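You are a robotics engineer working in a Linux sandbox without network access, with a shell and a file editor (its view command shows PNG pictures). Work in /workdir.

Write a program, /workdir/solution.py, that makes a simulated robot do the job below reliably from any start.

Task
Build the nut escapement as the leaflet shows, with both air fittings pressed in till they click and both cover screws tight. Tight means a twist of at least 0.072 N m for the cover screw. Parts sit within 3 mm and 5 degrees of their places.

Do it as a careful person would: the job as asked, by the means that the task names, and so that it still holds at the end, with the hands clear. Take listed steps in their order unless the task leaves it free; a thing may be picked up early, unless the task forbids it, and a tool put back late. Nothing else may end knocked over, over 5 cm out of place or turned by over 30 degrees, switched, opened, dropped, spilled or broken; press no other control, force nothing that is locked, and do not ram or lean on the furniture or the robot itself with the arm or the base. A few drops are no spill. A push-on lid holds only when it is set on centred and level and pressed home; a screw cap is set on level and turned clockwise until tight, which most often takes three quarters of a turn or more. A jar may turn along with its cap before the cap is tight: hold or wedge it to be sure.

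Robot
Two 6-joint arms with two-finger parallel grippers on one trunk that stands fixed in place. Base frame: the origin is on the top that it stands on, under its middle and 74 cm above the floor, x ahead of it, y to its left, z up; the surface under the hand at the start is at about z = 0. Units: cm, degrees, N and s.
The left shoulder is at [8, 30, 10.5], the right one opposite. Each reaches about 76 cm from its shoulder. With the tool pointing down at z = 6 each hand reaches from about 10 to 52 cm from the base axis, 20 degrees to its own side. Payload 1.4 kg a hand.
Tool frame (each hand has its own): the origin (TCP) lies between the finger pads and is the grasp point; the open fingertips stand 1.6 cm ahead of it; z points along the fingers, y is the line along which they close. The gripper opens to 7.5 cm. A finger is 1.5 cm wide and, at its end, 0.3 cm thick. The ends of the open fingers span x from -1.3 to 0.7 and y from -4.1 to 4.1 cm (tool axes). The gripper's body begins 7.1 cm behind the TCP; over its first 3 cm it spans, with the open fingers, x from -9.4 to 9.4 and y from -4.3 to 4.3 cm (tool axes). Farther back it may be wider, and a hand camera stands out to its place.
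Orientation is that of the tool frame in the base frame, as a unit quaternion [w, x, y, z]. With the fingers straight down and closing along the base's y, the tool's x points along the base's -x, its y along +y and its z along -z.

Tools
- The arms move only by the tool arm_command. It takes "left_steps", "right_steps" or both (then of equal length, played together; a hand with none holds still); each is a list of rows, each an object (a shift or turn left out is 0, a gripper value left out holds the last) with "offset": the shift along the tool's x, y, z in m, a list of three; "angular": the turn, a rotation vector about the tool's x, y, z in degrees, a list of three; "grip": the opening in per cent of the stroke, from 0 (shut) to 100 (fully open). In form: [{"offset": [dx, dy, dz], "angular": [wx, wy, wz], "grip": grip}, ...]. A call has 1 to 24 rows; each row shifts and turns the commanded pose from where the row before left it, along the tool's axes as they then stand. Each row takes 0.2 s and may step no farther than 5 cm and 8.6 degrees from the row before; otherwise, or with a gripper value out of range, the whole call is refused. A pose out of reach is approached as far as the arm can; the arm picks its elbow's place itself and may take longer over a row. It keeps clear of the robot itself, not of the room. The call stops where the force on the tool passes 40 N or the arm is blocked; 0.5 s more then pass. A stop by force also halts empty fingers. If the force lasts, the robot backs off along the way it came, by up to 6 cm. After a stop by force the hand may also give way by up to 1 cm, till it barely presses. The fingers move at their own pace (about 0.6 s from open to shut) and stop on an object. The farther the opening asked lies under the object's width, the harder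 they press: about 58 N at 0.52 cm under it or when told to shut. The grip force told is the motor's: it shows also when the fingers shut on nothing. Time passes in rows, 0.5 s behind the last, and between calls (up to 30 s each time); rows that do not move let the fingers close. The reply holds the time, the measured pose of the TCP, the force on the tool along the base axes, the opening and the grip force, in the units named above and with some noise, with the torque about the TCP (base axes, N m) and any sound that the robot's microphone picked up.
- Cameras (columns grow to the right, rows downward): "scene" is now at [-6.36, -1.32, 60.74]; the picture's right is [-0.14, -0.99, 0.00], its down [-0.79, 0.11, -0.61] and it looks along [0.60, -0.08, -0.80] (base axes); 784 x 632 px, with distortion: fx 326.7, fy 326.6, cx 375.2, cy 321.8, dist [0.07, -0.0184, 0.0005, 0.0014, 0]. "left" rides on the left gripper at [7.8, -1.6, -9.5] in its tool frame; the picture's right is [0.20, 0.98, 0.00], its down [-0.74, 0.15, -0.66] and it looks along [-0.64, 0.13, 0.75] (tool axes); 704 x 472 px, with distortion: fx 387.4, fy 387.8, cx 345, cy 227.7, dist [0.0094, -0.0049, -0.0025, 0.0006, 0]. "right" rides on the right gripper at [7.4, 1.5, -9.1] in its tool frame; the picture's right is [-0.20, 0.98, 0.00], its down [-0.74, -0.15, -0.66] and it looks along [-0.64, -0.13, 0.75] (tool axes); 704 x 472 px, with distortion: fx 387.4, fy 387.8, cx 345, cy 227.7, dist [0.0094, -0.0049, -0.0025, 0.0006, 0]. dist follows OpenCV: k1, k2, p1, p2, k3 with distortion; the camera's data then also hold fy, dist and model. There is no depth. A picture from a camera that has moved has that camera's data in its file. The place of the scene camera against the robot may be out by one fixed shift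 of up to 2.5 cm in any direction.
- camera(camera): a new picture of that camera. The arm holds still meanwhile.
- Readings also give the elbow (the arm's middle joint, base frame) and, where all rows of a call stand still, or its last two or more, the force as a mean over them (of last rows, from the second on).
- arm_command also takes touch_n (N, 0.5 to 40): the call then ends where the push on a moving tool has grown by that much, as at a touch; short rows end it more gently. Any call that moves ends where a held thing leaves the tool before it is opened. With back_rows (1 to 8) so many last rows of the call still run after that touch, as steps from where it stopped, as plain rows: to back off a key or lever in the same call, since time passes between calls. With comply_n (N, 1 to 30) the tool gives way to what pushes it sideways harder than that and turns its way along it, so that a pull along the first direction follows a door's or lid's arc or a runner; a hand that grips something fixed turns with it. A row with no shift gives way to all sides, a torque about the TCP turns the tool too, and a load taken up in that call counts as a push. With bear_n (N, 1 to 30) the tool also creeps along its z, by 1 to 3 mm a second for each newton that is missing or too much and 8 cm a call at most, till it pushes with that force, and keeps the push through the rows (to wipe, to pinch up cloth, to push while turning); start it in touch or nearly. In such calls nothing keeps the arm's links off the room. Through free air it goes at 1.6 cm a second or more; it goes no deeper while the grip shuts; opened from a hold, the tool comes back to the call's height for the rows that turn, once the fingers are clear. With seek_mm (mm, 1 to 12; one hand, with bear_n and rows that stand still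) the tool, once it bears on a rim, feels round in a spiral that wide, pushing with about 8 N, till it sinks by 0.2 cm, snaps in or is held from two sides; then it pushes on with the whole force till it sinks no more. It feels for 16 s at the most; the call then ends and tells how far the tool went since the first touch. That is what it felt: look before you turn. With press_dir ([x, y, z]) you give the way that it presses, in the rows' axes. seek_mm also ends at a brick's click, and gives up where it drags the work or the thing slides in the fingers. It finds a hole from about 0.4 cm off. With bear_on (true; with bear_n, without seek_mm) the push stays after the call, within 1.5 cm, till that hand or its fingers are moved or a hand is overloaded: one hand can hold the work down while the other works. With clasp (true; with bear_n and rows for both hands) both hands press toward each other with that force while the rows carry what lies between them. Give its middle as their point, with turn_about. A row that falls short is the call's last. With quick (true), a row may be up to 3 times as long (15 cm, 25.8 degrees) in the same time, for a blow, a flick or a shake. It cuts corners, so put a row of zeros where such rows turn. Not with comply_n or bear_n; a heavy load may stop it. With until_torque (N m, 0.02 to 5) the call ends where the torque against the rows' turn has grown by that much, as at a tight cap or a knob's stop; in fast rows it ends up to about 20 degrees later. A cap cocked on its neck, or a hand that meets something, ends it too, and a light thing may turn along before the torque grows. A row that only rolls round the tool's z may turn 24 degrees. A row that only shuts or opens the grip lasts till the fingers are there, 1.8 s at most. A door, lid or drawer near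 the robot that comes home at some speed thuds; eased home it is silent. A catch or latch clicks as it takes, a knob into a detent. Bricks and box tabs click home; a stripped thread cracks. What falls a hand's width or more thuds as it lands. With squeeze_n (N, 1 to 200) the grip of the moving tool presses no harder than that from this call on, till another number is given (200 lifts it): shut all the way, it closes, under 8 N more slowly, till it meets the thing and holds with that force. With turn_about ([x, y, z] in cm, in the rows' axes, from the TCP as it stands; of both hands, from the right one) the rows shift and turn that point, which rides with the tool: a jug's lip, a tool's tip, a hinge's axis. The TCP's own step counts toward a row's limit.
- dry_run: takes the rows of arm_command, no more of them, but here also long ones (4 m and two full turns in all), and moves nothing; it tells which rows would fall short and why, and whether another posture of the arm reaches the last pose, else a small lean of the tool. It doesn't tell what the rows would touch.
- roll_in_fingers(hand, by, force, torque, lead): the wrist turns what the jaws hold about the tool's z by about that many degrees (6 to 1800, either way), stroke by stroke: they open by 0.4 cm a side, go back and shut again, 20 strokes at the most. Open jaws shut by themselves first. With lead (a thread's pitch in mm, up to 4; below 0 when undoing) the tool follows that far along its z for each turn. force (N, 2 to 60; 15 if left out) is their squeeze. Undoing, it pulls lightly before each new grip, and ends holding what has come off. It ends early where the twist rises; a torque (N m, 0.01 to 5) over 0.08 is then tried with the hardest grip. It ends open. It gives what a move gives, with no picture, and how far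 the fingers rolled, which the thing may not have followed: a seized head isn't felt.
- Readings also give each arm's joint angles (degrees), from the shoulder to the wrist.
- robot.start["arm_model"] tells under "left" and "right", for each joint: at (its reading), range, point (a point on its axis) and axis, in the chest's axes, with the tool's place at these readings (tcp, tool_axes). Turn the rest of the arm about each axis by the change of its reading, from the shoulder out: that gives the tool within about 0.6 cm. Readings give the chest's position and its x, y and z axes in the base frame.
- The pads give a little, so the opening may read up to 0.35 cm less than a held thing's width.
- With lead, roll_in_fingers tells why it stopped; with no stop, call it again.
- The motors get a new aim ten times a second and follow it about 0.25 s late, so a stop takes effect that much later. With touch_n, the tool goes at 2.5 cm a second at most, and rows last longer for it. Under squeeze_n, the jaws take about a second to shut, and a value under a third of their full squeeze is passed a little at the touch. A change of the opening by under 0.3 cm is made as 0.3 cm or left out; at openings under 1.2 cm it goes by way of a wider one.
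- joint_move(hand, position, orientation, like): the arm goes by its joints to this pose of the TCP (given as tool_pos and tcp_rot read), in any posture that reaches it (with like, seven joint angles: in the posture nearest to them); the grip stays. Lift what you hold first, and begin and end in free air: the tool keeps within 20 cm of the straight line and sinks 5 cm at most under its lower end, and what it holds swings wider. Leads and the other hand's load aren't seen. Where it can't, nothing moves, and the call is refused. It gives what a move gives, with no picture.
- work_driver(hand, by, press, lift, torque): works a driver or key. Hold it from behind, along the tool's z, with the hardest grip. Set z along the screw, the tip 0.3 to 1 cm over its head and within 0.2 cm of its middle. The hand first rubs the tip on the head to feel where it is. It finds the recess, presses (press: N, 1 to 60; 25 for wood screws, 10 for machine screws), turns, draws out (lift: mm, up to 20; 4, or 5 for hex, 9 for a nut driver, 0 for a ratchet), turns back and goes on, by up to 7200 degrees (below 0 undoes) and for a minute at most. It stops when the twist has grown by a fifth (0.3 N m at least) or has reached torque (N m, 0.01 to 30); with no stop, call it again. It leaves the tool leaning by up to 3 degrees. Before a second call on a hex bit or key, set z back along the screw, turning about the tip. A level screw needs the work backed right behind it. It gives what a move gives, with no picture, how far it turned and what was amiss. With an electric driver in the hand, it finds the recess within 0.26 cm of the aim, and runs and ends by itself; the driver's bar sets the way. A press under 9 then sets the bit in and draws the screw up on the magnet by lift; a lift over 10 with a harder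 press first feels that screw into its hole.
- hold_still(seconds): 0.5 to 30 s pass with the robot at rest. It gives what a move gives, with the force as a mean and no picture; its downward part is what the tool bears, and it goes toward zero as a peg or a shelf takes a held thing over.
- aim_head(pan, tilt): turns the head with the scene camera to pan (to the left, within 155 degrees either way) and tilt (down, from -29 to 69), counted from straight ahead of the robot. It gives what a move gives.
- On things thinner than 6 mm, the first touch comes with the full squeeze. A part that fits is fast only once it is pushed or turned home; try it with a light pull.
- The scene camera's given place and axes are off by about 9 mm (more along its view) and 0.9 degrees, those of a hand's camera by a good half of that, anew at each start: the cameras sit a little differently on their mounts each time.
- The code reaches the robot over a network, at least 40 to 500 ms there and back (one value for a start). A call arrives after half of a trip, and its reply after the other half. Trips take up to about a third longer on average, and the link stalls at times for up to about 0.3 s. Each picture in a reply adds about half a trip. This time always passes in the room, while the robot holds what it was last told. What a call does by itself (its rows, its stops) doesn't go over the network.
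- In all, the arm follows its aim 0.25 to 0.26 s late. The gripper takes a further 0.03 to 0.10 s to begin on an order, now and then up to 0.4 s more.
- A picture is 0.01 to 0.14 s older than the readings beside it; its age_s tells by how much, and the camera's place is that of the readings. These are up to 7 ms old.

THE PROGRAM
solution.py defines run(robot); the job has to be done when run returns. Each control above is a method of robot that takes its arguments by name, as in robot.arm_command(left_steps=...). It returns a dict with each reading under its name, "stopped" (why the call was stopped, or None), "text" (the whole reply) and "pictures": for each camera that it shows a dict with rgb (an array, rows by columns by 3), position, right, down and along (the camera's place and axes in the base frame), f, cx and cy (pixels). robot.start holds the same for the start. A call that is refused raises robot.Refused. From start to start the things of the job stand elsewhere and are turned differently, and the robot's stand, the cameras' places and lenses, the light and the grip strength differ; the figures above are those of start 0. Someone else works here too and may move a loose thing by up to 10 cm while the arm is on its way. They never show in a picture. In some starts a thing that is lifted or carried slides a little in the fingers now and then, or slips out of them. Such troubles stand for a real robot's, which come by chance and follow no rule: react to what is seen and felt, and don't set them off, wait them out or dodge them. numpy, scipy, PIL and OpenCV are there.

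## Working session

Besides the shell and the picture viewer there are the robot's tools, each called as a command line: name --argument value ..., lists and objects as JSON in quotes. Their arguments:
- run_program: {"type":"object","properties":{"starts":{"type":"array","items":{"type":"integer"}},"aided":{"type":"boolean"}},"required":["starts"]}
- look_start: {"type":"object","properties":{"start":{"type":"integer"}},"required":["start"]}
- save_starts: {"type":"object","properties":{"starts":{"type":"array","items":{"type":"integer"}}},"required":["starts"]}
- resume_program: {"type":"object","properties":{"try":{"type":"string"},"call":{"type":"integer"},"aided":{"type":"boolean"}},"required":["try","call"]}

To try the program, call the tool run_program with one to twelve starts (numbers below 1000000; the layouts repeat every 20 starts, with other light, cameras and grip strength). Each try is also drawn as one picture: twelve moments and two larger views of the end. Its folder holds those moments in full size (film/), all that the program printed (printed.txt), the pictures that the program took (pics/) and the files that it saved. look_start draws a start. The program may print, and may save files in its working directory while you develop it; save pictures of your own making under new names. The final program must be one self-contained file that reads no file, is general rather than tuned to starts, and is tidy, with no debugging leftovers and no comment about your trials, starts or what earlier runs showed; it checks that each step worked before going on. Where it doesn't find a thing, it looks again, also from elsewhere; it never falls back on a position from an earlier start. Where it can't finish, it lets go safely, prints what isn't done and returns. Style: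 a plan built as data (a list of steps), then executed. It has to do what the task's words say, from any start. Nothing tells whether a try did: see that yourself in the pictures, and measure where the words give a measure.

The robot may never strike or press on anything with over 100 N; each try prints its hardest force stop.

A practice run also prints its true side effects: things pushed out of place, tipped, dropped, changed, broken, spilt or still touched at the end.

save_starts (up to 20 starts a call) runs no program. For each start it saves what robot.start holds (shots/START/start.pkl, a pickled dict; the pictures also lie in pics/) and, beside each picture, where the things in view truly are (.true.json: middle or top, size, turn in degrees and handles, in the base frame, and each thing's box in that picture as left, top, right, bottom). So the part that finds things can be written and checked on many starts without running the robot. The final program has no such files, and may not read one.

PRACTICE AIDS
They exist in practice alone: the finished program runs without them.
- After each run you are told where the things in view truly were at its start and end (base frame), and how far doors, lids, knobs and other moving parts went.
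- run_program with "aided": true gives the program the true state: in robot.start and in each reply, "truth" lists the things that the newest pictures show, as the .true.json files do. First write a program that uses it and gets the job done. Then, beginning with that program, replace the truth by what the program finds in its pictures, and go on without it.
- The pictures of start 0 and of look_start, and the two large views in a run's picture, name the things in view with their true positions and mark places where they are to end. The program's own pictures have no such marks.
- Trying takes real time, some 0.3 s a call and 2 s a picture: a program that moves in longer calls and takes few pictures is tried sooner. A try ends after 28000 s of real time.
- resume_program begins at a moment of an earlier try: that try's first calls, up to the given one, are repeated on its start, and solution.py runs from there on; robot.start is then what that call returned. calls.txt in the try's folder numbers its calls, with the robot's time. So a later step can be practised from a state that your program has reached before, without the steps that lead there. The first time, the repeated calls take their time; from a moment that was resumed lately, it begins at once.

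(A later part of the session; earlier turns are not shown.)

```bash
cd /workdir/dev; wc -l *.py | grep -E "a_geom|b_shape|c_vision|d_arm|e_world|f_plan|g_work|h_run|x_debug"; cat g_work.py
```

```text
    96 a_geom.py
   296 b_shape.py
   322 c_vision.py
   335 d_arm.py
   435 e_world.py
   299 f_plan.py
   565 g_work.py
    50 h_run.py
    91 x_debug.py
from f_plan import *


# ---------------------------------------------------------------------------
# Looking, picking up and putting down
# ---------------------------------------------------------------------------

class Held:
    """A thing in the fingers; 'pose' is told in the tool frame."""

    FIRM = spread_of(0.08, 0.03, 0.06, 0.5, 1.5, 0.5)
    SLID = spread_of(0.25, 0.08, 0.35, 0.8, 10.0, 0.8)
    SLIDES = [shift(x, 0, z) @ turn(Y, angle) for angle in range(-15, 16, 5)
              for x, z in ((0, 0), (0.3, 0), (-0.3, 0), (0, 0.3), (0, 0.6), (0, -0.3))]

    def __init__(self, thing, grip, held_pose):
        self.thing, self.grip, self.pose, self.settled, self.origin = thing, grip, held_pose, held_pose, thing.pose

    def grasp(self, arm):
        return Grasp(arm, self.grip, self.grip.settling @ inverse(self.pose))

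    def measure(self, shot):
        view, back = View(shot.picture, self.thing.shape, shot.screens[:1]), inverse(shot.arm.camera)
        from_pads = shift(*-PAD) @ self.settled
        rolling = spread_of(0, 0, 0, 0, 0, 8.0 * (self.thing.period <= 60))
        expected, spread = back @ self.settled, carried(self.SLID, from_pads) + rolling

        def merit(each):
            return (each.support - 0.006 * surprise(twist_of(inverse(expected) @ each.seen), spread)) * (each.count / match.count) ** 0.1

        match = best_fit([view], expected, carried(self.FIRM, from_pads) + rolling)
        if match.support < 0.9 and match.count:
            slid = max([fit([view], back @ shift(*PAD) @ slide @ from_pads, expected, spread, 2.5) for slide in self.SLIDES]
                       + [best_fit([view], expected, 3 * spread, 10)], key=merit)
            if merit(slid) > max(match.support + 0.035, 0.6):
                match, self.settled = slid, shot.arm.camera @ slid.seen
        self.pose = shot.arm.camera @ match.seen
        shot.screens[1] = (self.thing.shape, match.seen)
        return view, match


class Worker:
    def __init__(self, robot):
        self.robot, self.world = robot, World(robot)
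        self.planner, self.arms, self.trying = Planner(self.world), self.world.arms, []

    def begin(self):
        self.planner.failed, self.planner.reluctance, self.trying = [], 0.0, []
        for arm in self.arms:
            arm.heard = ""

    def heard(self, sound):
        return any(sound in arm.heard for arm in self.arms)

    def holder(self):
        return next((arm for arm in self.arms if arm.held), None)

    def look(self, arm=None):
        name = arm.side if arm else "scene"
        picture = self.robot.camera(camera=name)["pictures"][name]
        if arm:
            arm.read_picture(picture)
        return Shot(picture, self.world.mats[name], self.world.errors, self.arms, arm)

    def insist(self, arm, done):
        if arm.held and arm.opening < arm.held.grip.width - 0.55:
            raise Setback(f"the {arm.held.thing.name} slipped out of the fingers")
        if not done:
            raise Setback(f"the {arm.side} arm was stopped")

    def rise(self, arm, opening=None):
        """Lifts the hand straight up till it is over all things."""
        room, here = Room(self.world, arm), arm.true_pose()
        height = room.height - apply(here, room.outline())[:, 2].min()
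        if height > 0.5:
            self.insist(arm, arm.glide(raised(here, min(height, 3.0)), 1.0))
            if height > 3.5:
                self.insist(arm, arm.travel([room.hover(arm.true_pose())], opening))

    def go(self, arm, links, opening=None):
        """Takes the hand over all things to a hovering pose, with the other arm out of the way."""
        for each in sorted(self.arms, key=lambda each: each is arm):
            goal = links if each is arm else PARKED * (each.outward, 1, 1, 1, 1, 1)
            if np.abs(each.links() - goal).max() > 3.0:
                self.rise(each)
                way = Room(self.world, each).way(each.links(), goal)
                self.insist(each, each.travel(way, opening if each is arm else None))

    def descend(self, arm, goal, opening=None):
        """Takes the hovering hand over a pose in free air, and then down to it."""
        offset = (arm.true_pose() - goal)[:3, 3]
        if norm(offset[:2]) > 2.5 and offset[2] > 1.5:
            self.insist(arm, arm.glide(raised(goal, offset[2] - 1.0)))
        self.insist(arm, arm.glide(goal, opening=opening))
        if arm.is_far_from(goal):
            arm.jump(arm.joints)
            self.insist(arm, arm.glide(goal))
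        if arm.is_far_from(goal):
            raise Setback(f"the {arm.side} arm doesn't get where it should")

    def park(self):
        self.go(self.arms[0], PARKED)

    def look_at(self, point, distance, arms=None, roll=0.0, slant=0.0):
        """A picture of that point by the arm that has the best view of it, or None."""
        options = [(*Room(self.world, arm).viewpoint(point, distance, roll, slant), arm) for arm in arms or self.arms]
        links, _, arm = min(options, key=lambda option: option[1] + norm(point - option[2].shoulder) / 25)
        if links is None:
            return None
        self.go(arm, links, STROKE)
        if arm.opening < STROKE - 0.2:
            arm.grip(STROKE)
        return self.look(arm)

    # -- Getting to know the robot and the table ------------------------------

    def calibrate_camera(self, arm):
        """Finds where the hand's camera truly sits from how it sees the fingers."""
        views, expected = [], inverse(arm.camera)
        poses = [(0, 5, 95, 60, 0, 0), PARKED, (30, 0, 100, 55, 0, 40), PARKED]
        for links, opening in zip(poses, (STROKE, 2.5, 5.0, 1.5)):
            self.insist(arm, arm.travel([np.multiply(links, (arm.outward, 1, 1, 1, 1, 1))], opening))
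            views.append(View(self.look(arm).picture, fingers_shape(round(arm.opening, 2))))
            if links is PARKED:
                match = best_fit(views, expected, carried(spread_of(0.35, 0.35, 0.9, 0.6, 0.6, 0.6), expected), 12)
                if match.support > 0.75:
                    break
        if match.support < 0.55:
            raise Setback(f"the {arm.side} camera doesn't show the fingers")
        arm.camera = inverse(match.seen)

    def scene_shots(self):
        """Pictures of the table with the arms out of the way: as the head stands, then turned aside."""
        self.park()
        for pan in (None, 30.0, -30.0):
            if pan is not None:
                self.robot.aim_head(pan=pan, tilt=55.0)
            shot = self.look()
            self.world.map_table(shot)
            yield shot

    def find_base(self):
        world = self.world
        world.base.pose = None
        for shot in self.scene_shots():
            sighting = world.search(shot, world.base, world.on_table, [UPRIGHT])
            if sighting and sighting.score > 0.8:
                world.anchor_base(sighting)
                world.find(shot, [world.leaflet])
                for arm, (roll, slant) in itertools.product(self.arms, ((-70, 0), (0, 60), (70, 0))):
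                    near = self.look_at(world.base.middle, 23.0, [arm], roll, slant)
                    if near:
                        world.locate_base(near)
                world.leaflet.pose = None
                return shot
        raise Setback("the base is nowhere to be seen")

    def survey(self, step):
        for arm in self.arms:
            self.calibrate_camera(arm)
        self.world.find(self.find_base(), self.world.missing())
        self.sweep([thing for thing in self.world.missing() if thing is not self.world.leaflet], 4)

    def sweep(self, wanted, most):
        """Takes the hands' cameras to the least known parts of the table till the wanted things have turned up."""
        for point in self.world.blank_spots()[:most]:
            if all(thing.pose is not None for thing in wanted):
                break
            shot = self.look_at(point, 28.0)
            if shot:
                self.world.review(shot, wanted[0] if len(wanted) == 1 else None)

    def look_for(self, thing, spot, roll):
        shot = self.look_at(spot, 23.0, roll=roll, slant=20.0 * bool(roll))
        if shot:
            self.world.review(shot, thing)

    def find(self, thing):
        """Makes sure that the thing's place is known."""
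        world = self.world
        for roll in VIEW_ROLLS:
            if thing.pose is None and thing.last_spot is not None:
                self.look_for(thing, thing.last_spot, roll)
        if thing.pose is None:
            for other in world.known(world.base):
                other.pose = other.pose if other.confirmed or other.fitted else None
            for shot in self.scene_shots():
                world.find(shot, world.missing(), thing)
                if thing.pose is not None:
                    break
        self.sweep([thing], 12)
        if thing.pose is None:
            raise Setback(f"the {thing.name} is nowhere to be seen")

    # -- Picking up -----------------------------------------------------------

    def take(self, thing, seats, rise):
        """Looks at the thing from close by and picks it up. Returns the spot for it on the table, if it needs one."""
        for roll in 2 * VIEW_ROLLS:
            self.find(thing)
            self.look_for(thing, thing.middle, roll)
            self.find(thing)
            grasp, spot = self.approach(thing, seats, rise)
            if grasp and self.close_on(thing, grasp):
                return spot
        raise Setback(f"the {thing.name} can't be grasped where it lies")

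    def approach(self, thing, seats, rise):
        """Takes a hand over the best grasp in which the robot doesn't meet itself. Returns that and any spot on the table."""
        for _ in range(8):
            grasp, spot, final = self.planner.next_move(thing, seats, rise)
            if grasp is None:
                break
            arm, goal = grasp.arm, thing.guess() @ grasp.tool
            self.trying = [(arm, arm.links_for(goal))]
            self.go(arm, Room(self.world, arm).hover(goal), STROKE)
            if not arm.meets_robot(goal):
                return grasp, None if final else spot
            self.planner.barred += self.trying
        return None, None

    def close_on(self, thing, grasp):
        """Shuts the fingers on the thing, unless a last look shows that it has moved."""
        arm, world = grasp.arm, self.world
        goal = thing.guess() @ grasp.tool
        opening = min(grasp.grip.width + PICK_GAP, STROKE)
        if Room(world, arm).ease(goal, opening)[0] < 1.0:
            opening = grasp.grip.width + RELEASE_GAP
        above = thing.top + 0.8 - apply(goal, TIP_CORNERS)[:, 2].min()
        self.descend(arm, raised(goal, above), min(opening + 1.5, STROKE))
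        world.check(self.look(arm), thing)
        if thing.pose is None or norm(thing.pose[:3, 3] - (goal @ inverse(grasp.tool))[:3, 3]) > 1.0:
            return False
        placed = thing.nearest_turn(goal @ inverse(grasp.tool))
        goal = placed @ grasp.tool
        self.insist(arm, arm.glide(raised(goal, above - 0.4), opening=opening))
        arm.trim(raised(goal, above - 0.4), PAD, np.array([0.1, 0.1, 0.3, 1.5, 1.5, 1.5]), 3)
        self.insist(arm, arm.glide(raised(goal, 0.05), 0.6))
        arm.trim(goal, PAD, np.array([0.08, 0.08, 0.06, 1.2, 1.2, 1.2]), 4)
        before = inverse(arm.true_pose()) @ placed
        arm.grip(0.0)
        arm.grip(0.0)
        if not -0.5 < arm.opening - grasp.grip.width < 0.25:
            raise Setback(f"the fingers missed the {thing.name}")
        point, axis = apply(before, grasp.grip.point), before[:3, :3] @ grasp.grip.axis
        squared = shift(point[0], 0, point[2]) @ pose(matrix=swing(axis, np.sign(axis[1]) * Y)) @ shift(*-point) @ before
        arm.held = Held(thing, grasp.grip, squared @ grasp.grip.settling)
        thing.forget()
        thing.lifted = True
        arm.change_load()
        return True

    # -- Putting down ---------------------------------------------------------

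    def carry(self, arm, placed):
        """Brings the held thing to that pose, which is in free air."""
        goal = placed @ inverse(arm.held.pose)
        self.rise(arm)
        self.go(arm, Room(self.world, arm).hover(goal))
        self.descend(arm, goal)

    def let_go(self, arm, backing=0.0):
        """Opens the fingers, draws them back along their length by so much and lifts the hand."""
        held = arm.held
        held.thing.pose, held.thing.stance = arm.true_pose() @ held.pose, None
        arm.held = None
        arm.grip(min(held.grip.width + RELEASE_GAP, STROKE))
        arm.change_load()
        if backing:
            self.insist(arm, arm.glide(arm.true_pose() @ shift(z=-backing), 0.5))
        self.rise(arm)

    def set_down(self, arm, spot):
        held, corners = arm.held, arm.held.thing.shape.corners
        placed = spot @ held.grip.settling
        placed = raised(placed, apply(spot, corners)[:, 2].min() - apply(placed, corners)[:, 2].min())
        self.trying = [(arm, arm.links_for(placed @ inverse(held.pose)))]
        self.carry(arm, raised(placed, 1.5))
        held.measure(self.look(arm))
        goal = placed @ inverse(held.pose)
        self.insist(arm, arm.glide(raised(goal, 0.3), 0.7))
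        for depth in (0.2, 0.5):
            self.insist(arm, arm.glide(raised(goal, -depth), 0.3, free=False))
            if self.height_over(arm, placed) < 0.3:
                break
        if self.height_over(arm, placed) > 0.7:
            raise Setback(f"the {held.thing.name} doesn't come down on the table")
        self.let_go(arm, 1.5)
        held.thing.pose, held.thing.confirmed = spot, False
        self.planner.reluctance += 4.0

    def fetch(self, step):
        """Picks the thing up, by way of the table if need be, in a grasp that can take it to its seat."""
        thing, arm = self.world.things[step.thing], self.holder()
        if arm:
            spot = self.planner.better_hold(arm, *self.goal(step))
            if spot is None:
                return arm
            self.set_down(arm, spot)
        for _ in range(4):
            spot = self.take(thing, *self.goal(step))
            if spot is None:
                return self.holder()
            self.set_down(self.holder(), spot)
        raise Setback(f"no grasp takes the {thing.name} to its seat")

    def goal(self, step):
        """The poses in which the thing is let go, and how far above them it has to be held first."""
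        return raised(self.seats(step), step.drop), step.entry - step.drop + 0.8

    def seats(self, step):
        """The poses in which the thing is in its place."""
        world, period = self.world, self.world.things[step.thing].period
        host = world.base.pose @ world.things[step.host].on_base if step.host else world.base.pose
        return np.array([host @ flat(*step.seat, yaw) for yaw in range(0, 360, period if period > 60 else 15)])

    def sight_seat(self, arm, step, index):
        """Measures the held thing and its seat in one picture."""
        shot = self.look(arm)
        arm.held.measure(shot)
        if not self.world.locate_base(shot):
            raise Setback("the base isn't where it was")
        if step.host:
            self.world.locate_fitted(shot, self.world.things[step.host])
        return self.seats(step)[index]

    def height_over(self, arm, seat):
        return (arm.true_pose() @ arm.held.pose)[2, 3] - seat[2, 3]

    def enter(self, arm, step):
        """Starts the held thing onto its pins or into its hole. Returns its seat."""
        held, seats = arm.held, self.seats(step)
        grasp = held.grasp(arm)
        cost, index = self.planner.seat_cost(Room(self.world, arm), held.thing, grasp, *self.goal(step))
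        if cost == math.inf:
            raise Setback(f"the {step.thing} can't be seated as it is held")
        seat = seats[index]
        self.trying = [(arm, arm.links_for(raised(seat, step.drop) @ grasp.holding))]
        across = unit((seat @ grasp.holding)[:3, 1] * (1, 1, 0))
        along = np.cross(across, Z) * (1 if (seat @ grasp.holding)[:3, 2] @ np.cross(across, Z) > 0 else -1)
        leaning = rotation(np.cross(Z, along) * step.lean)

        def placed(height, aside, tipped=leaning):
            return pose(seat[:3, 3] + aside + (step.entry + height) * Z, tipped @ seat[:3, :3])

        self.carry(arm, placed(1.0, 0.0))
        tolerance = np.array([step.slack, step.slack, 0.12, 0.8, 0.8, math.degrees(step.slack / held.thing.shape.radius) + 0.1])
        for attempt, offset in enumerate(PECKS):
            aside = 2 * step.slack * np.array(offset) @ (along, across) + self.world.base.pose[:3, :3] @ step.aside
            for look in range(3 if attempt % 4 == 0 else 1):
                if attempt % 4 == 0:
                    seat = self.sight_seat(arm, step, index)
                meeting = arm.links_for(placed(0.01 * step.lean - 0.05, aside - 0.015 * step.lean * along) @ inverse(held.pose))
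                point = held.pose[:3, 3]
                sinking = -np.eye(6)[1] / joint_effects(arm.shoulder, meeting, apply(tool_pose(arm.shoulder, meeting), point))[2, 1]
                ready = arm.true_pose(meeting - 0.35 * sinking)
                far = norm(arm.miss(ready, point)[:3])
                if far > 0.4:
                    self.insist(arm, arm.glide(raised(ready, 0.08), 0.5))
                arm.trim(ready, point, tolerance, 6)
                self.insist(arm, True)
                if look and far < 0.2:
                    break
            if norm(arm.miss(ready, point)[:3]) > 0.5:
                raise Setback(f"the {step.thing} doesn't get over its place")
            start = arm.links()
            self.insist(arm, arm.follow([start + sinking * drop for drop in np.linspace(0.15, 0.9, 5)], rest=2)[0])
            if step.lean:
                self.insist(arm, arm.glide(placed(-0.5, aside + 0.25 * along) @ inverse(held.pose), 0.1, free=False))
                self.insist(arm, arm.glide(placed(-0.9, aside, np.eye(3)) @ inverse(held.pose), 0.5, free=False))
            if self.height_over(arm, seat) < step.entry - (0.45 if step.lean else 0.3):
                return seat
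            if attempt % 4 == 1:
                self.feel_rim(arm, step, seat)
            self.insist(arm, arm.follow([arm.links() - 0.5 * sinking] * bool(step.lean) + [start], rest=2)[0])
        raise Setback(f"the {step.thing} doesn't go in")

    def feel_rim(self, arm, step, seat):
        """A picture hardly tells how far off a thin thing is, but the height at which it rests on its hole's rim does."""
        held, excess = arm.held, self.height_over(arm, seat) - step.entry + 0.1
        if held.thing.period <= 60 and not step.lean and 0.17 < abs(excess) < 0.7:
            ray = (held.pose - arm.camera)[:3, 3]
            held.pose = held.settled = shift(*ray * excess / -(arm.true_pose()[2, :3] @ ray)) @ held.pose

    def lower(self, arm, step, seat):
        """Takes the held thing down to where it is let go, bit by bit, and rocks it where it binds."""
        goal, pushes = raised(seat, step.drop) @ inverse(arm.held.pose), [0.25, 0.25, 0.5, 0.5, 0.9, 1.4]
        for _ in range(16):
            target = max(self.height_over(arm, seat) - step.drop - 0.8, -0.12)
            self.insist(arm, arm.glide(raised(goal, target), 0.35, free=False))
            height = self.height_over(arm, seat) - step.drop
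            if height < 0.15 or not pushes:
                break
            if height > target + 0.27:
                middle = arm.links_near(raised(goal, height - pushes.pop(0)))
                rocking = [middle + (0, 0, 0, 1.2 * math.cos(angle), 1.2 * math.sin(angle), 0) for angle in np.arange(12) * np.pi / 3]
                self.insist(arm, arm.follow(rocking + [middle])[0])
        if height + step.drop > max(step.entry - 0.7, 0.5):
            self.feel_rim(arm, step, seat)
            raise Setback(f"the {step.thing} doesn't go down")

    def confirm(self, arm, step):
        """Lets go and looks whether the thing sits in its place."""
        thing = arm.held.thing
        self.let_go(arm)
        arm.grip(STROKE)
        shot = self.look(arm)
        self.world.locate_base(shot)
        if not self.world.sits(shot, thing, self.seats(step)):
            raise Setback(f"the {step.thing} doesn't sit in its place")

    def seated(self, step):
        """Looks whether a thing that was lost or let go near its seat has ended in it."""
        thing, seats = self.world.things[step.thing], self.seats(step)
        shot = thing.spot is not None and norm((thing.spot - seats[0, :3, 3])[:2]) < 5 and self.look_at(seats[0, :3, 3], 18.0)
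        return bool(shot) and self.world.locate_base(shot) and self.world.sits(shot, thing, seats)

    # -- The steps --------------------------------------------------------------

    def put_on(self, step):
        if self.world.things[step.thing].fitted:
            return
        arm = self.fetch(step)
        self.lower(arm, step, self.enter(arm, step))
        self.confirm(arm, step)

    def slide_in(self, step):
        """Lowers the thing along the side of its channel, well off the stop, and then slides it up against that."""
        if self.world.things[step.thing].fitted:
            return
        arm = self.fetch(step)
        seat = self.enter(arm, step)
        axes = self.world.base.pose[:3, :3]
        self.lower(arm, step, shift(*axes @ (0.2, 0.4, 0)) @ seat)
        self.insist(arm, arm.glide(shift(*axes @ (0.05, -0.4, 0.03)) @ seat @ inverse(arm.held.pose), 0.15, free=False))
        self.confirm(arm, step)

    def press_in(self, step):
        """Stands a fitting in its hole, grips it anew from above and presses till it clicks."""
        thing, spent = self.world.things[step.thing], []
        if not thing.fitted and not self.heard("snap"):
            arm = self.fetch(step)
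            self.enter(arm, step)
            self.confirm(arm, step)
        while not self.heard("snap"):
            grasp = len(spent) < 3 and self.planner.from_above(thing, round_grips(1.9, 1.15), spent)
            if not grasp:
                raise Setback(f"the {thing.name} doesn't click")
            arm, goal = grasp.arm, thing.pose @ grasp.tool
            self.trying = [(arm, arm.links_for(goal))]
            self.go(arm, Room(self.world, arm).hover(goal))
            if not self.close_on(thing, grasp):
                raise Setback(f"the {thing.name} has moved")
            spent.append(arm.true_pose()[:3, 1])
            self.press(arm)
            self.confirm(arm, step)
        if not thing.fitted:
            self.world.fix(thing, self.seats(step)[0])

    def press(self, arm):
        """Presses the held thing straight down, harder and harder, till it clicks."""
        start = arm.links()
        give = arm.give(start, arm.held.pose[:3, 3])
        for low, high in itertools.pairwise((0, 8, 14, 18, 22, 26, 31)):
            self.insist(arm, arm.follow([start + force * give for force in np.linspace(low, high, 4)[1:]], rest=2)[0])
            if self.heard("snap"):
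                break
        self.insist(arm, arm.follow([start + force * give for force in np.linspace(high, 2.0, 5)[1:]])[0])

    def screw_in(self, step):
        """Stands a screw in its hole and turns it with the fingertips till it is down and they feel it tight."""
        world, thing = self.world, self.world.things[step.thing]
        if not thing.fitted:
            arm = self.fetch(step)
            self.lower(arm, step, self.enter(arm, step))
            self.confirm(arm, step)
        arm, yaws = self.planner.stroke(thing, self.seats(step)[0, :3, 3] + (SHANK - THREAD) * Z)
        if arm is None:
            raise Setback(f"there is no room to turn the {thing.name}")

        def circle(height):
            return circling(self.seats(step)[0, :3, 3] + (SHANK - THREAD + height) * Z, yaws)

        self.go(arm, Room(world, arm).hover(circle(0.0)[0]), STROKE)
        self.insist(arm, arm.glide(circle(3.0)[0]))
        world.check(self.look(arm), thing)
        idle = self.twist(arm, circle(3.0))
        world.check(self.look(arm), thing)
        self.insist(arm, arm.follow(arm.links_for(circle(3.0))[::-1], TURNING_GAP)[0])
        depth, twists, sure = 0.12, [], False
        for stroke in range(MOST_STROKES):
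            left = thing.pose[2, 3] - self.seats(step)[0, 2, 3] + THREAD
            if not sure or left < 0.05 or stroke % 4 == 0:
                self.insist(arm, arm.glide(circle(left + 0.5)[0], 0.7))
                world.locate_base(self.look(arm))
            arm.trim(circle(left + 0.35)[0], PAD, np.array([0.12, 0.12, 0.15, 1.5, 1.5, 5.0]), 3)
            self.insist(arm, arm.glide(circle(left - depth)[0], 0.25, free=False))
            arm.grip(0.0)
            twist = self.twist(arm, circle(max(left - depth, -0.08))) - idle if arm.opening > 0.55 else 0.0
            sure = arm.opening > 0.55
            log("stroke", stroke, "left %.2f depth %.2f twist %.3f idle %.3f" % (left, depth, twist, idle), sure, arm.opening, DBG["screw"](arm, thing))
            if sure:
                thing.sink(world.base, min(left, PITCH * (yaws[0] - yaws[-1]) / 360))
            if sure and left < 0.01:
                twists.append(twist)
            depth = min(depth + 0.07 * (not sure or left < 0.01 and twist < FIRM_TWIST), 0.3)
            arm.grip(TURNING_GAP)
            if sum(each > FIRM_TWIST for each in twists) >= 2 or sum(each > TIGHT + 0.01 for each in twists) >= 4:
                break
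            back = arm.links_for(circle(left + 0.35))
            self.insist(arm, arm.follow(back[int(np.abs(back - arm.links())[:, 5].argmin())::-1])[0])
        self.rise(arm)
        arm.grip(STROKE)
        shot = self.look(arm)
        world.locate_base(shot)
        tight = max(twists, default=0.0) > TIGHT + 0.015 or sum(sorted(twists)[-3:]) / 3 > TIGHT + 0.008
        if not tight or not world.shows(shot, thing, raised(self.seats(step)[0], -THREAD))[0]:
            raise Setback(f"the {thing.name} isn't tight")

    def twist(self, arm, tools):
        """Turns the hand through these poses and tells the mean torque against that, in N m."""
        torques = []
        for part in np.array_split(arm.links_for(tools[1:]), 3):
            if not arm.follow(part)[0]:
                return 0.0
            torques.append(arm.reply[arm.side + "_moment"][2])
        return float(np.mean(torques))

    def withdraw(self):
        """Takes note of what the fingers have lost, and gets the hands clear of the work."""
        for arm in self.arms:
            if arm.held and arm.opening < arm.held.grip.width - 0.55:
                arm.held.thing.last_spot = arm.true_pose()[:3, 3] * (1, 1, 0)
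                arm.held = None
            arm.change_load()
            if not arm.held:
                arm.grip(min(arm.opening + 0.8, STROKE))
            self.rise(arm)

    def recover(self, step):
        """Makes ready for another attempt, which is to go about it another way if there is one."""
        self.planner.failed += self.trying
        self.trying, arm = [], self.holder()
        if arm and self.heard("snap"):
            self.let_go(arm)
        self.withdraw()
        if step.seat and not self.holder() and not self.world.things[step.thing].fitted:
            self.seated(step)

    def finish(self):
        """Puts back what is still held and parks the arms."""
        try:
            if self.holder():
                self.withdraw()
            if self.holder():
                self.set_down(self.holder(), self.holder().held.origin)
            self.park()
        except Setback as setback:
            print(f"The hands aren't clear: {setback}.")


VIEW_ROLLS = (0, 70, -70)
SHANK, THREAD, PITCH = 3.5, 0.45, 0.08
TIGHT, FIRM_TWIST, MOST_STROKES = 0.072, 0.105, 26
PECKS = [(0, 0), (0, 0), (1, 0), (-1, 0), (0, 0), (0, 1), (0, -1), (2, 0), (-2, 0), (1, 1), (-1, -1), (1, -1), (-1, 1)]
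```

```bash
cd /workdir/dev; cat t57.py; cat h_run.py; cat x_debug.py
```

```text
# re-measure the first held look of each grasp with the present code
from st import *
import sys,re
for d in sorted(glob.glob('/workdir/runs/025_*'))[int(sys.argv[1])::2]:
  L=open(d+'/log.txt').read();run=d.split('/')[-1];last=-9;cnt=0;t0=time.time()
  for m in re.finditer(r'#(\d+)   held ([a-z ]*) \[([^]]*)\] sup ([\d.]+)',L):
    n=int(m.group(1));first=n-last>1;last=n
    if not first and n%3: continue
    k,sh=state(run,n);h=sh.arm.held;o=h.settled;v,mt=h.measure(sh);cnt+=1
    if h.settled is not o: print(run[-2:],n,m.group(2)[-8:],'old %s'%m.group(4),'new %.2f'%mt.support,twist_of(shift(*-PAD)@h.pose@inverse(shift(*-PAD)@o)).round(2)[[0,1,2,4]])
from g_work import *


# ---------------------------------------------------------------------------
# The plan
# ---------------------------------------------------------------------------

class Step:
    """'seat' is the thing's place on its host (the base, if none is named), and 'entry' how far above that it first
    meets pins or a hole. 'slack' is how exactly it is to be aimed, and 'aside' how far off the seat."""

    def __init__(self, skill, thing, seat=None, entry=0.0, slack=0.0, host=None, aside=(0, 0, 0), lean=0.0, drop=0.0):
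        self.skill, self.thing, self.seat, self.entry, self.slack = skill, thing, seat, entry, slack
        self.host, self.aside, self.lean, self.drop = host, np.array(aside, float), lean, drop


PLAN = [Step(Worker.survey, "base"),
        Step(Worker.put_on, "plate", (-2.75, -3.25, 1.8), 2.5, 0.05),
        Step(Worker.put_on, "first rail", (-2.75, -4.9, 2.6), 1.7, 0.05),
        Step(Worker.put_on, "second rail", (-2.75, -1.6, 2.6), 1.7, 0.05),
        Step(Worker.put_on, "guide", (6.8, -2.45, 1.8), 1.4, 0.05),
        Step(Worker.slide_in, "shuttle", (4.5, -2.0, 1.8), 1.8, 0.035, aside=(0.04, 0.3, 0)),
        Step(Worker.put_on, "cylinder", (4.5, 4.75, 1.8), 1.2, 0.05),
        Step(Worker.press_in, "first fitting", (0, -1.3, 2.0), 0.8, 0.06, host="cylinder", lean=11.0),
        Step(Worker.press_in, "second fitting", (0, 1.3, 2.0), 0.8, 0.06, host="cylinder", lean=11.0),
        Step(Worker.put_on, "cover", (-2.75, -3.25, 3.6), 0.85, 0.05, aside=(-0.06, 0, 0)),
        Step(Worker.screw_in, "first screw", (0, -1.65, -2.25), 3.05, 0.035, host="cover", drop=0.5),
        Step(Worker.screw_in, "second screw", (0, 1.65, -2.25), 3.05, 0.035, host="cover", drop=0.5),
        Step(Worker.put_on, "sensor", (2.6, 0, 0.1), 1.7, 0.035, host="cover")]
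ATTEMPTS = 6


def carry_out(worker, step):
    worker.begin()
    for attempt in range(ATTEMPTS):
        try:
            if attempt:
                worker.recover(step)
            step.skill(worker, step)
            return True
        except Setback as setback:
            print(f"Setback: {setback}.")
    return False


def run(robot):
    worker = Worker(robot)
    left = list(itertools.dropwhile(lambda step: carry_out(worker, step), PLAN))
    worker.finish()
    print("Not done: " + ", ".join(step.thing for step in left) + "." if left else "The escapement is built.")
import pickle,time,traceback,warnings
np.set_printoptions(suppress=True,linewidth=220,precision=2)
LOG=open('log.txt','w');DBG={'n':0,'items':[],'shot':None,'w':None}
def log(*a):
    w=DBG['w'];t=max(x.reply['time'] for x in w.arms) if w else 0
    print('%6.1f #%d'%(t,DBG['n']),*a,file=LOG,flush=True)
def _flush():
    sh=DBG['shot']
    if sh is None: return
    im=cv2.resize(sh.picture.rgb[:,:,::-1],None,fx=2,fy=2,interpolation=cv2.INTER_CUBIC)
    for k,(view,T) in enumerate(DBG['items']):
        for u in view.edges(T)[2]:
            c=(u+.5)*2-.5;cv2.circle(im,(int(c[0]*16),int(c[1]*16)),12,[(0,255,0),(255,0,255),(0,255,255),(255,255,0)][k%4],-1,cv2.LINE_AA,4)
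    if sh.arm: im=cv2.rotate(im,cv2.ROTATE_180)
    cv2.putText(im,str(DBG['n']),(5,28),0,1,(0,255,255),2);cv2.imwrite('o%03d.jpg'%DBG['n'],im,[1,88]);DBG['items']=[];DBG['shot']=None
def wrapm(cls,name,before=None,after=None):
    f=getattr(cls,name)
    def g(self,*a,**k):
        if before: before(self,*a,**k)
        r=f(self,*a,**k)
        if after: after(r,self,*a,**k)
        return r
    setattr(cls,name,g)
def _state(w):
    return dict(values=w.errors.values.copy(),spread=w.errors.spread.copy(),anchor=w.base_anchor,mats=w.mats,bare=w.bare.copy(),
        things={n:(t.pose,t.stance,t.on_base,t.confirmed,t.last_spot,t.lifted) for n,t in w.things.items()},
        arms=[(a.joints.copy(),a.play,a.opening,a.camera,a.held and (a.held.thing.name,a.held.pose,a.held.settled,a.held.grip.__dict__),a.shoulder) for a in w.arms])
def _look(r,self,arm=None):
    _flush();DBG['n']+=1;DBG['shot']=r;p=r.picture
    d=dict(rgb=cv2.imencode('.png',p.rgb)[1],f=p.focal[0],fy=p.focal[1],cx=p.centre[0],cy=p.centre[1],dist=p.lens,position=r.stated[:3,3],right=r.stated[:3,0],down=r.stated[:3,1],along=r.stated[:3,2])
    pickle.dump(dict(pic=d,cam=arm.side if arm else 'scene',state=_state(self.world)),open('s%03d.pkl'%DBG['n'],'wb'))
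wrapm(Worker,'look',after=_look)
def fs(s): return 'sup %.2f in %.2f out %.2f vis %.2f'%(s.match.support,s.inner,s.outer,s.match.in_sight)
def _acc(r,self,th,s):
    if s.shot is DBG['shot']: DBG['items'].append((s.view,s.match.seen))
    log('  seen',th.name,th.middle,'yaw %.0f tilt %.0f'%(yaw_of(th.pose),tilt_of(th.pose)),fs(s),'loose'*(s.stance is None))
wrapm(World,'accept',after=_acc)
def _base(r,self,s):
    DBG['items'].append((s.view,s.match.seen));log('  base',s.change,fs(s),'n',s.match.count,'sd',np.sqrt(np.diag(s.match.spread))[:3].round(3).tolist())
wrapm(World,'take_base',after=_base)
wrapm(Thing,'forget',before=lambda self:traceback.extract_stack()[-3].name in('sits','close_on') or log('  forget',self.name))
def _screw(arm,thing):
    c=thing.middle;t=sorted([t for t in arm.reply.get('truth') or () if t['name']=='cover screw'],key=lambda t:norm(c-t['centre']))[:1]
    return [(t['centre'][2],t['yaw']) for t in t]
DBG['screw']=_screw
wrapm(World,'shows',after=lambda r,self,shot,th,seat:th in self.screws and log('  shows',r[0],r[1] is not None and twist_of(inverse(seat)@r[1])))
def tru(th,P,w):
    key=th.name.split()[-1];T=[t for t in DBG.get('truth') or () if t['name'].split()[-1]==key]
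    if not T: return ''
    c=apply(P,th.shape.middle);t=min(T,key=lambda t:norm(c-t['centre']));b=w.base.pose
    k=[t for t in DBG['truth0'] if t['name']=='escapement base'];bt=flat(*(k[0]['centre'][:2] if k else b[:2,3]),yaw=k[0]['yaw'] if k else -90)
    return 'true err %s tilt %.1f/%d'%((apply(inverse(b),c)-apply(inverse(bt),t['centre'])).round(2),tilt_of(P),t['tilt'])
def _meas(r,self,shot):
    DBG['items'].append((r[0],r[1].seen));o=self.__dict__.setdefault('_first',self.settled);c=shift(*-PAD)
    log('  held',self.thing.name,twist_of(c@self.pose@inverse(c@o)),'sup %.2f n %d'%(r[1].support,r[1].count),'open',shot.arm.opening,tru(self.thing,shot.arm.true_pose()@self.pose,DBG['w']))
wrapm(Held,'measure',after=_meas)
def _sits(r,self,shot,th,seats):
    if th.pose is None: return log('SITS',th.name,r)
    T=inverse(shot.camera())@th.pose;v=self.view(shot,th,th.pose);DBG['items'].append((v,T));seat=max(seats,key=lambda e:np.trace(e[:3,:3].T@th.pose[:3,:3]))
    log('SITS',th.name,r,twist_of(inverse(seat)@th.pose),'sup %.2f'%fit([v],T,T,FIXED*.01,1).support)
wrapm(World,'sits',after=_sits)
def _fitted(r,self,shot,th):
    DBG['items'].append((self.view(shot,th,th.pose),inverse(shot.camera())@th.pose));log('  host',th.name,twist_of(th.on_base))
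wrapm(World,'locate_fitted',after=_fitted)
def _call(r,self,control,**k):
    DBG['calls']=DBG.get('calls',0)+1
    DBG.setdefault('moves',[]).append((self.side,r['time'],self.aim.copy(),self.joints.copy(),self.held and self.held.thing.name,len(k.get(self.side+'_steps',())),self.force,self.opening))
    extra=[l for l in r['text'].split('\n') if l and not l.startswith(('left','right','chest','head pan','time','stopped','stops so'))]
    if r['stopped'] or control not in('arm_command','joint_move') or extra: log('  CALL',control,r['stopped'],'|',extra)
wrapm(Arm,'call',after=_call)
wrapm(Arm,'trim',before=lambda self,*a:DBG.update(c0=DBG.get('calls',0)),after=lambda r,self,g,p,t,n=5:log('  trim',bool(r),DBG['calls']-DBG['c0'],self.miss(g,p),*(('bias',self.lag[:,0],'fr',self.lag[:,1]) if not r else ())))
wrapm(Worker,'height_over',after=lambda r,self,arm,seat:DBG.get('hc')!=DBG['calls'] and not DBG.update(hc=DBG['calls']) and log('  height %.2f'%r,'off',twist_of(inverse(seat)@arm.true_pose()@arm.held.pose),'lag',arm.aim-arm.joints,'F',arm.force))
def _nm(r,self,th,*a): log('  plan',th.name,r[0] and (r[0].arm.side,r[0].grip.point,'tilt %.0f'%tilt_of(th.pose@r[0].tool@turn(X,180)),r[0].arm.links_for(th.pose@r[0].tool).round()),r[2],None if r[2] else r[1][:3,3])
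wrapm(Planner,'next_move',after=_nm)
wrapm(Worker,'feel_rim',before=lambda self,a,*k:DBG.update(hp=a.held.pose),after=lambda r,self,a,*k:log('  feel',(a.held.pose-DBG['hp'])[:3,3]))
for _n in('put_on','slide_in','close_on','set_down','enter','let_go','recover','sweep','press_in','screw_in'):
    if hasattr(Worker,_n): wrapm(Worker,_n,before=lambda self,*a,_n=_n,**k:log(_n.upper()))
wrapm(Worker,'close_on',after=lambda r,self,th,g:log('  closed',r,g.arm.opening,g.grip.width))
wrapm(Arm,'meets_robot',after=lambda r,self,T:r and log('  BARRED'))
wrapm(Planner,'better_hold',after=lambda r,self,*a:log('  better_hold',r is not None and r[:3,3]))
wrapm(Worker,'__init__',after=lambda r,self,robot:DBG.update(w=self.world))
wrapm(Setback,'__init__',before=lambda self,m:log('SETBACK',m))
_run=run
def run(robot):
    t0=time.process_time();cam=robot.camera;DBG['truth0']=list(robot.start.get('truth') or ())
    def camera(**k):
        r=cam(**k);DBG['truth']=r.get('truth');DBG['truth0']+=[t for t in r.get('truth') or () if t['name']=='escapement base'];return r
    robot.camera=camera
    try: _run(robot)
    except Exception: log(traceback.format_exc());print(traceback.format_exc()[-600:])
    pickle.dump(DBG.get('moves'),open('moves.pkl','wb'));_flush();w=DBG['w'];print('fitted',sum(t.fitted for t in w.things.values()),'pics',DBG['n'],'cpu %.0f'%(time.process_time()-t0))
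```

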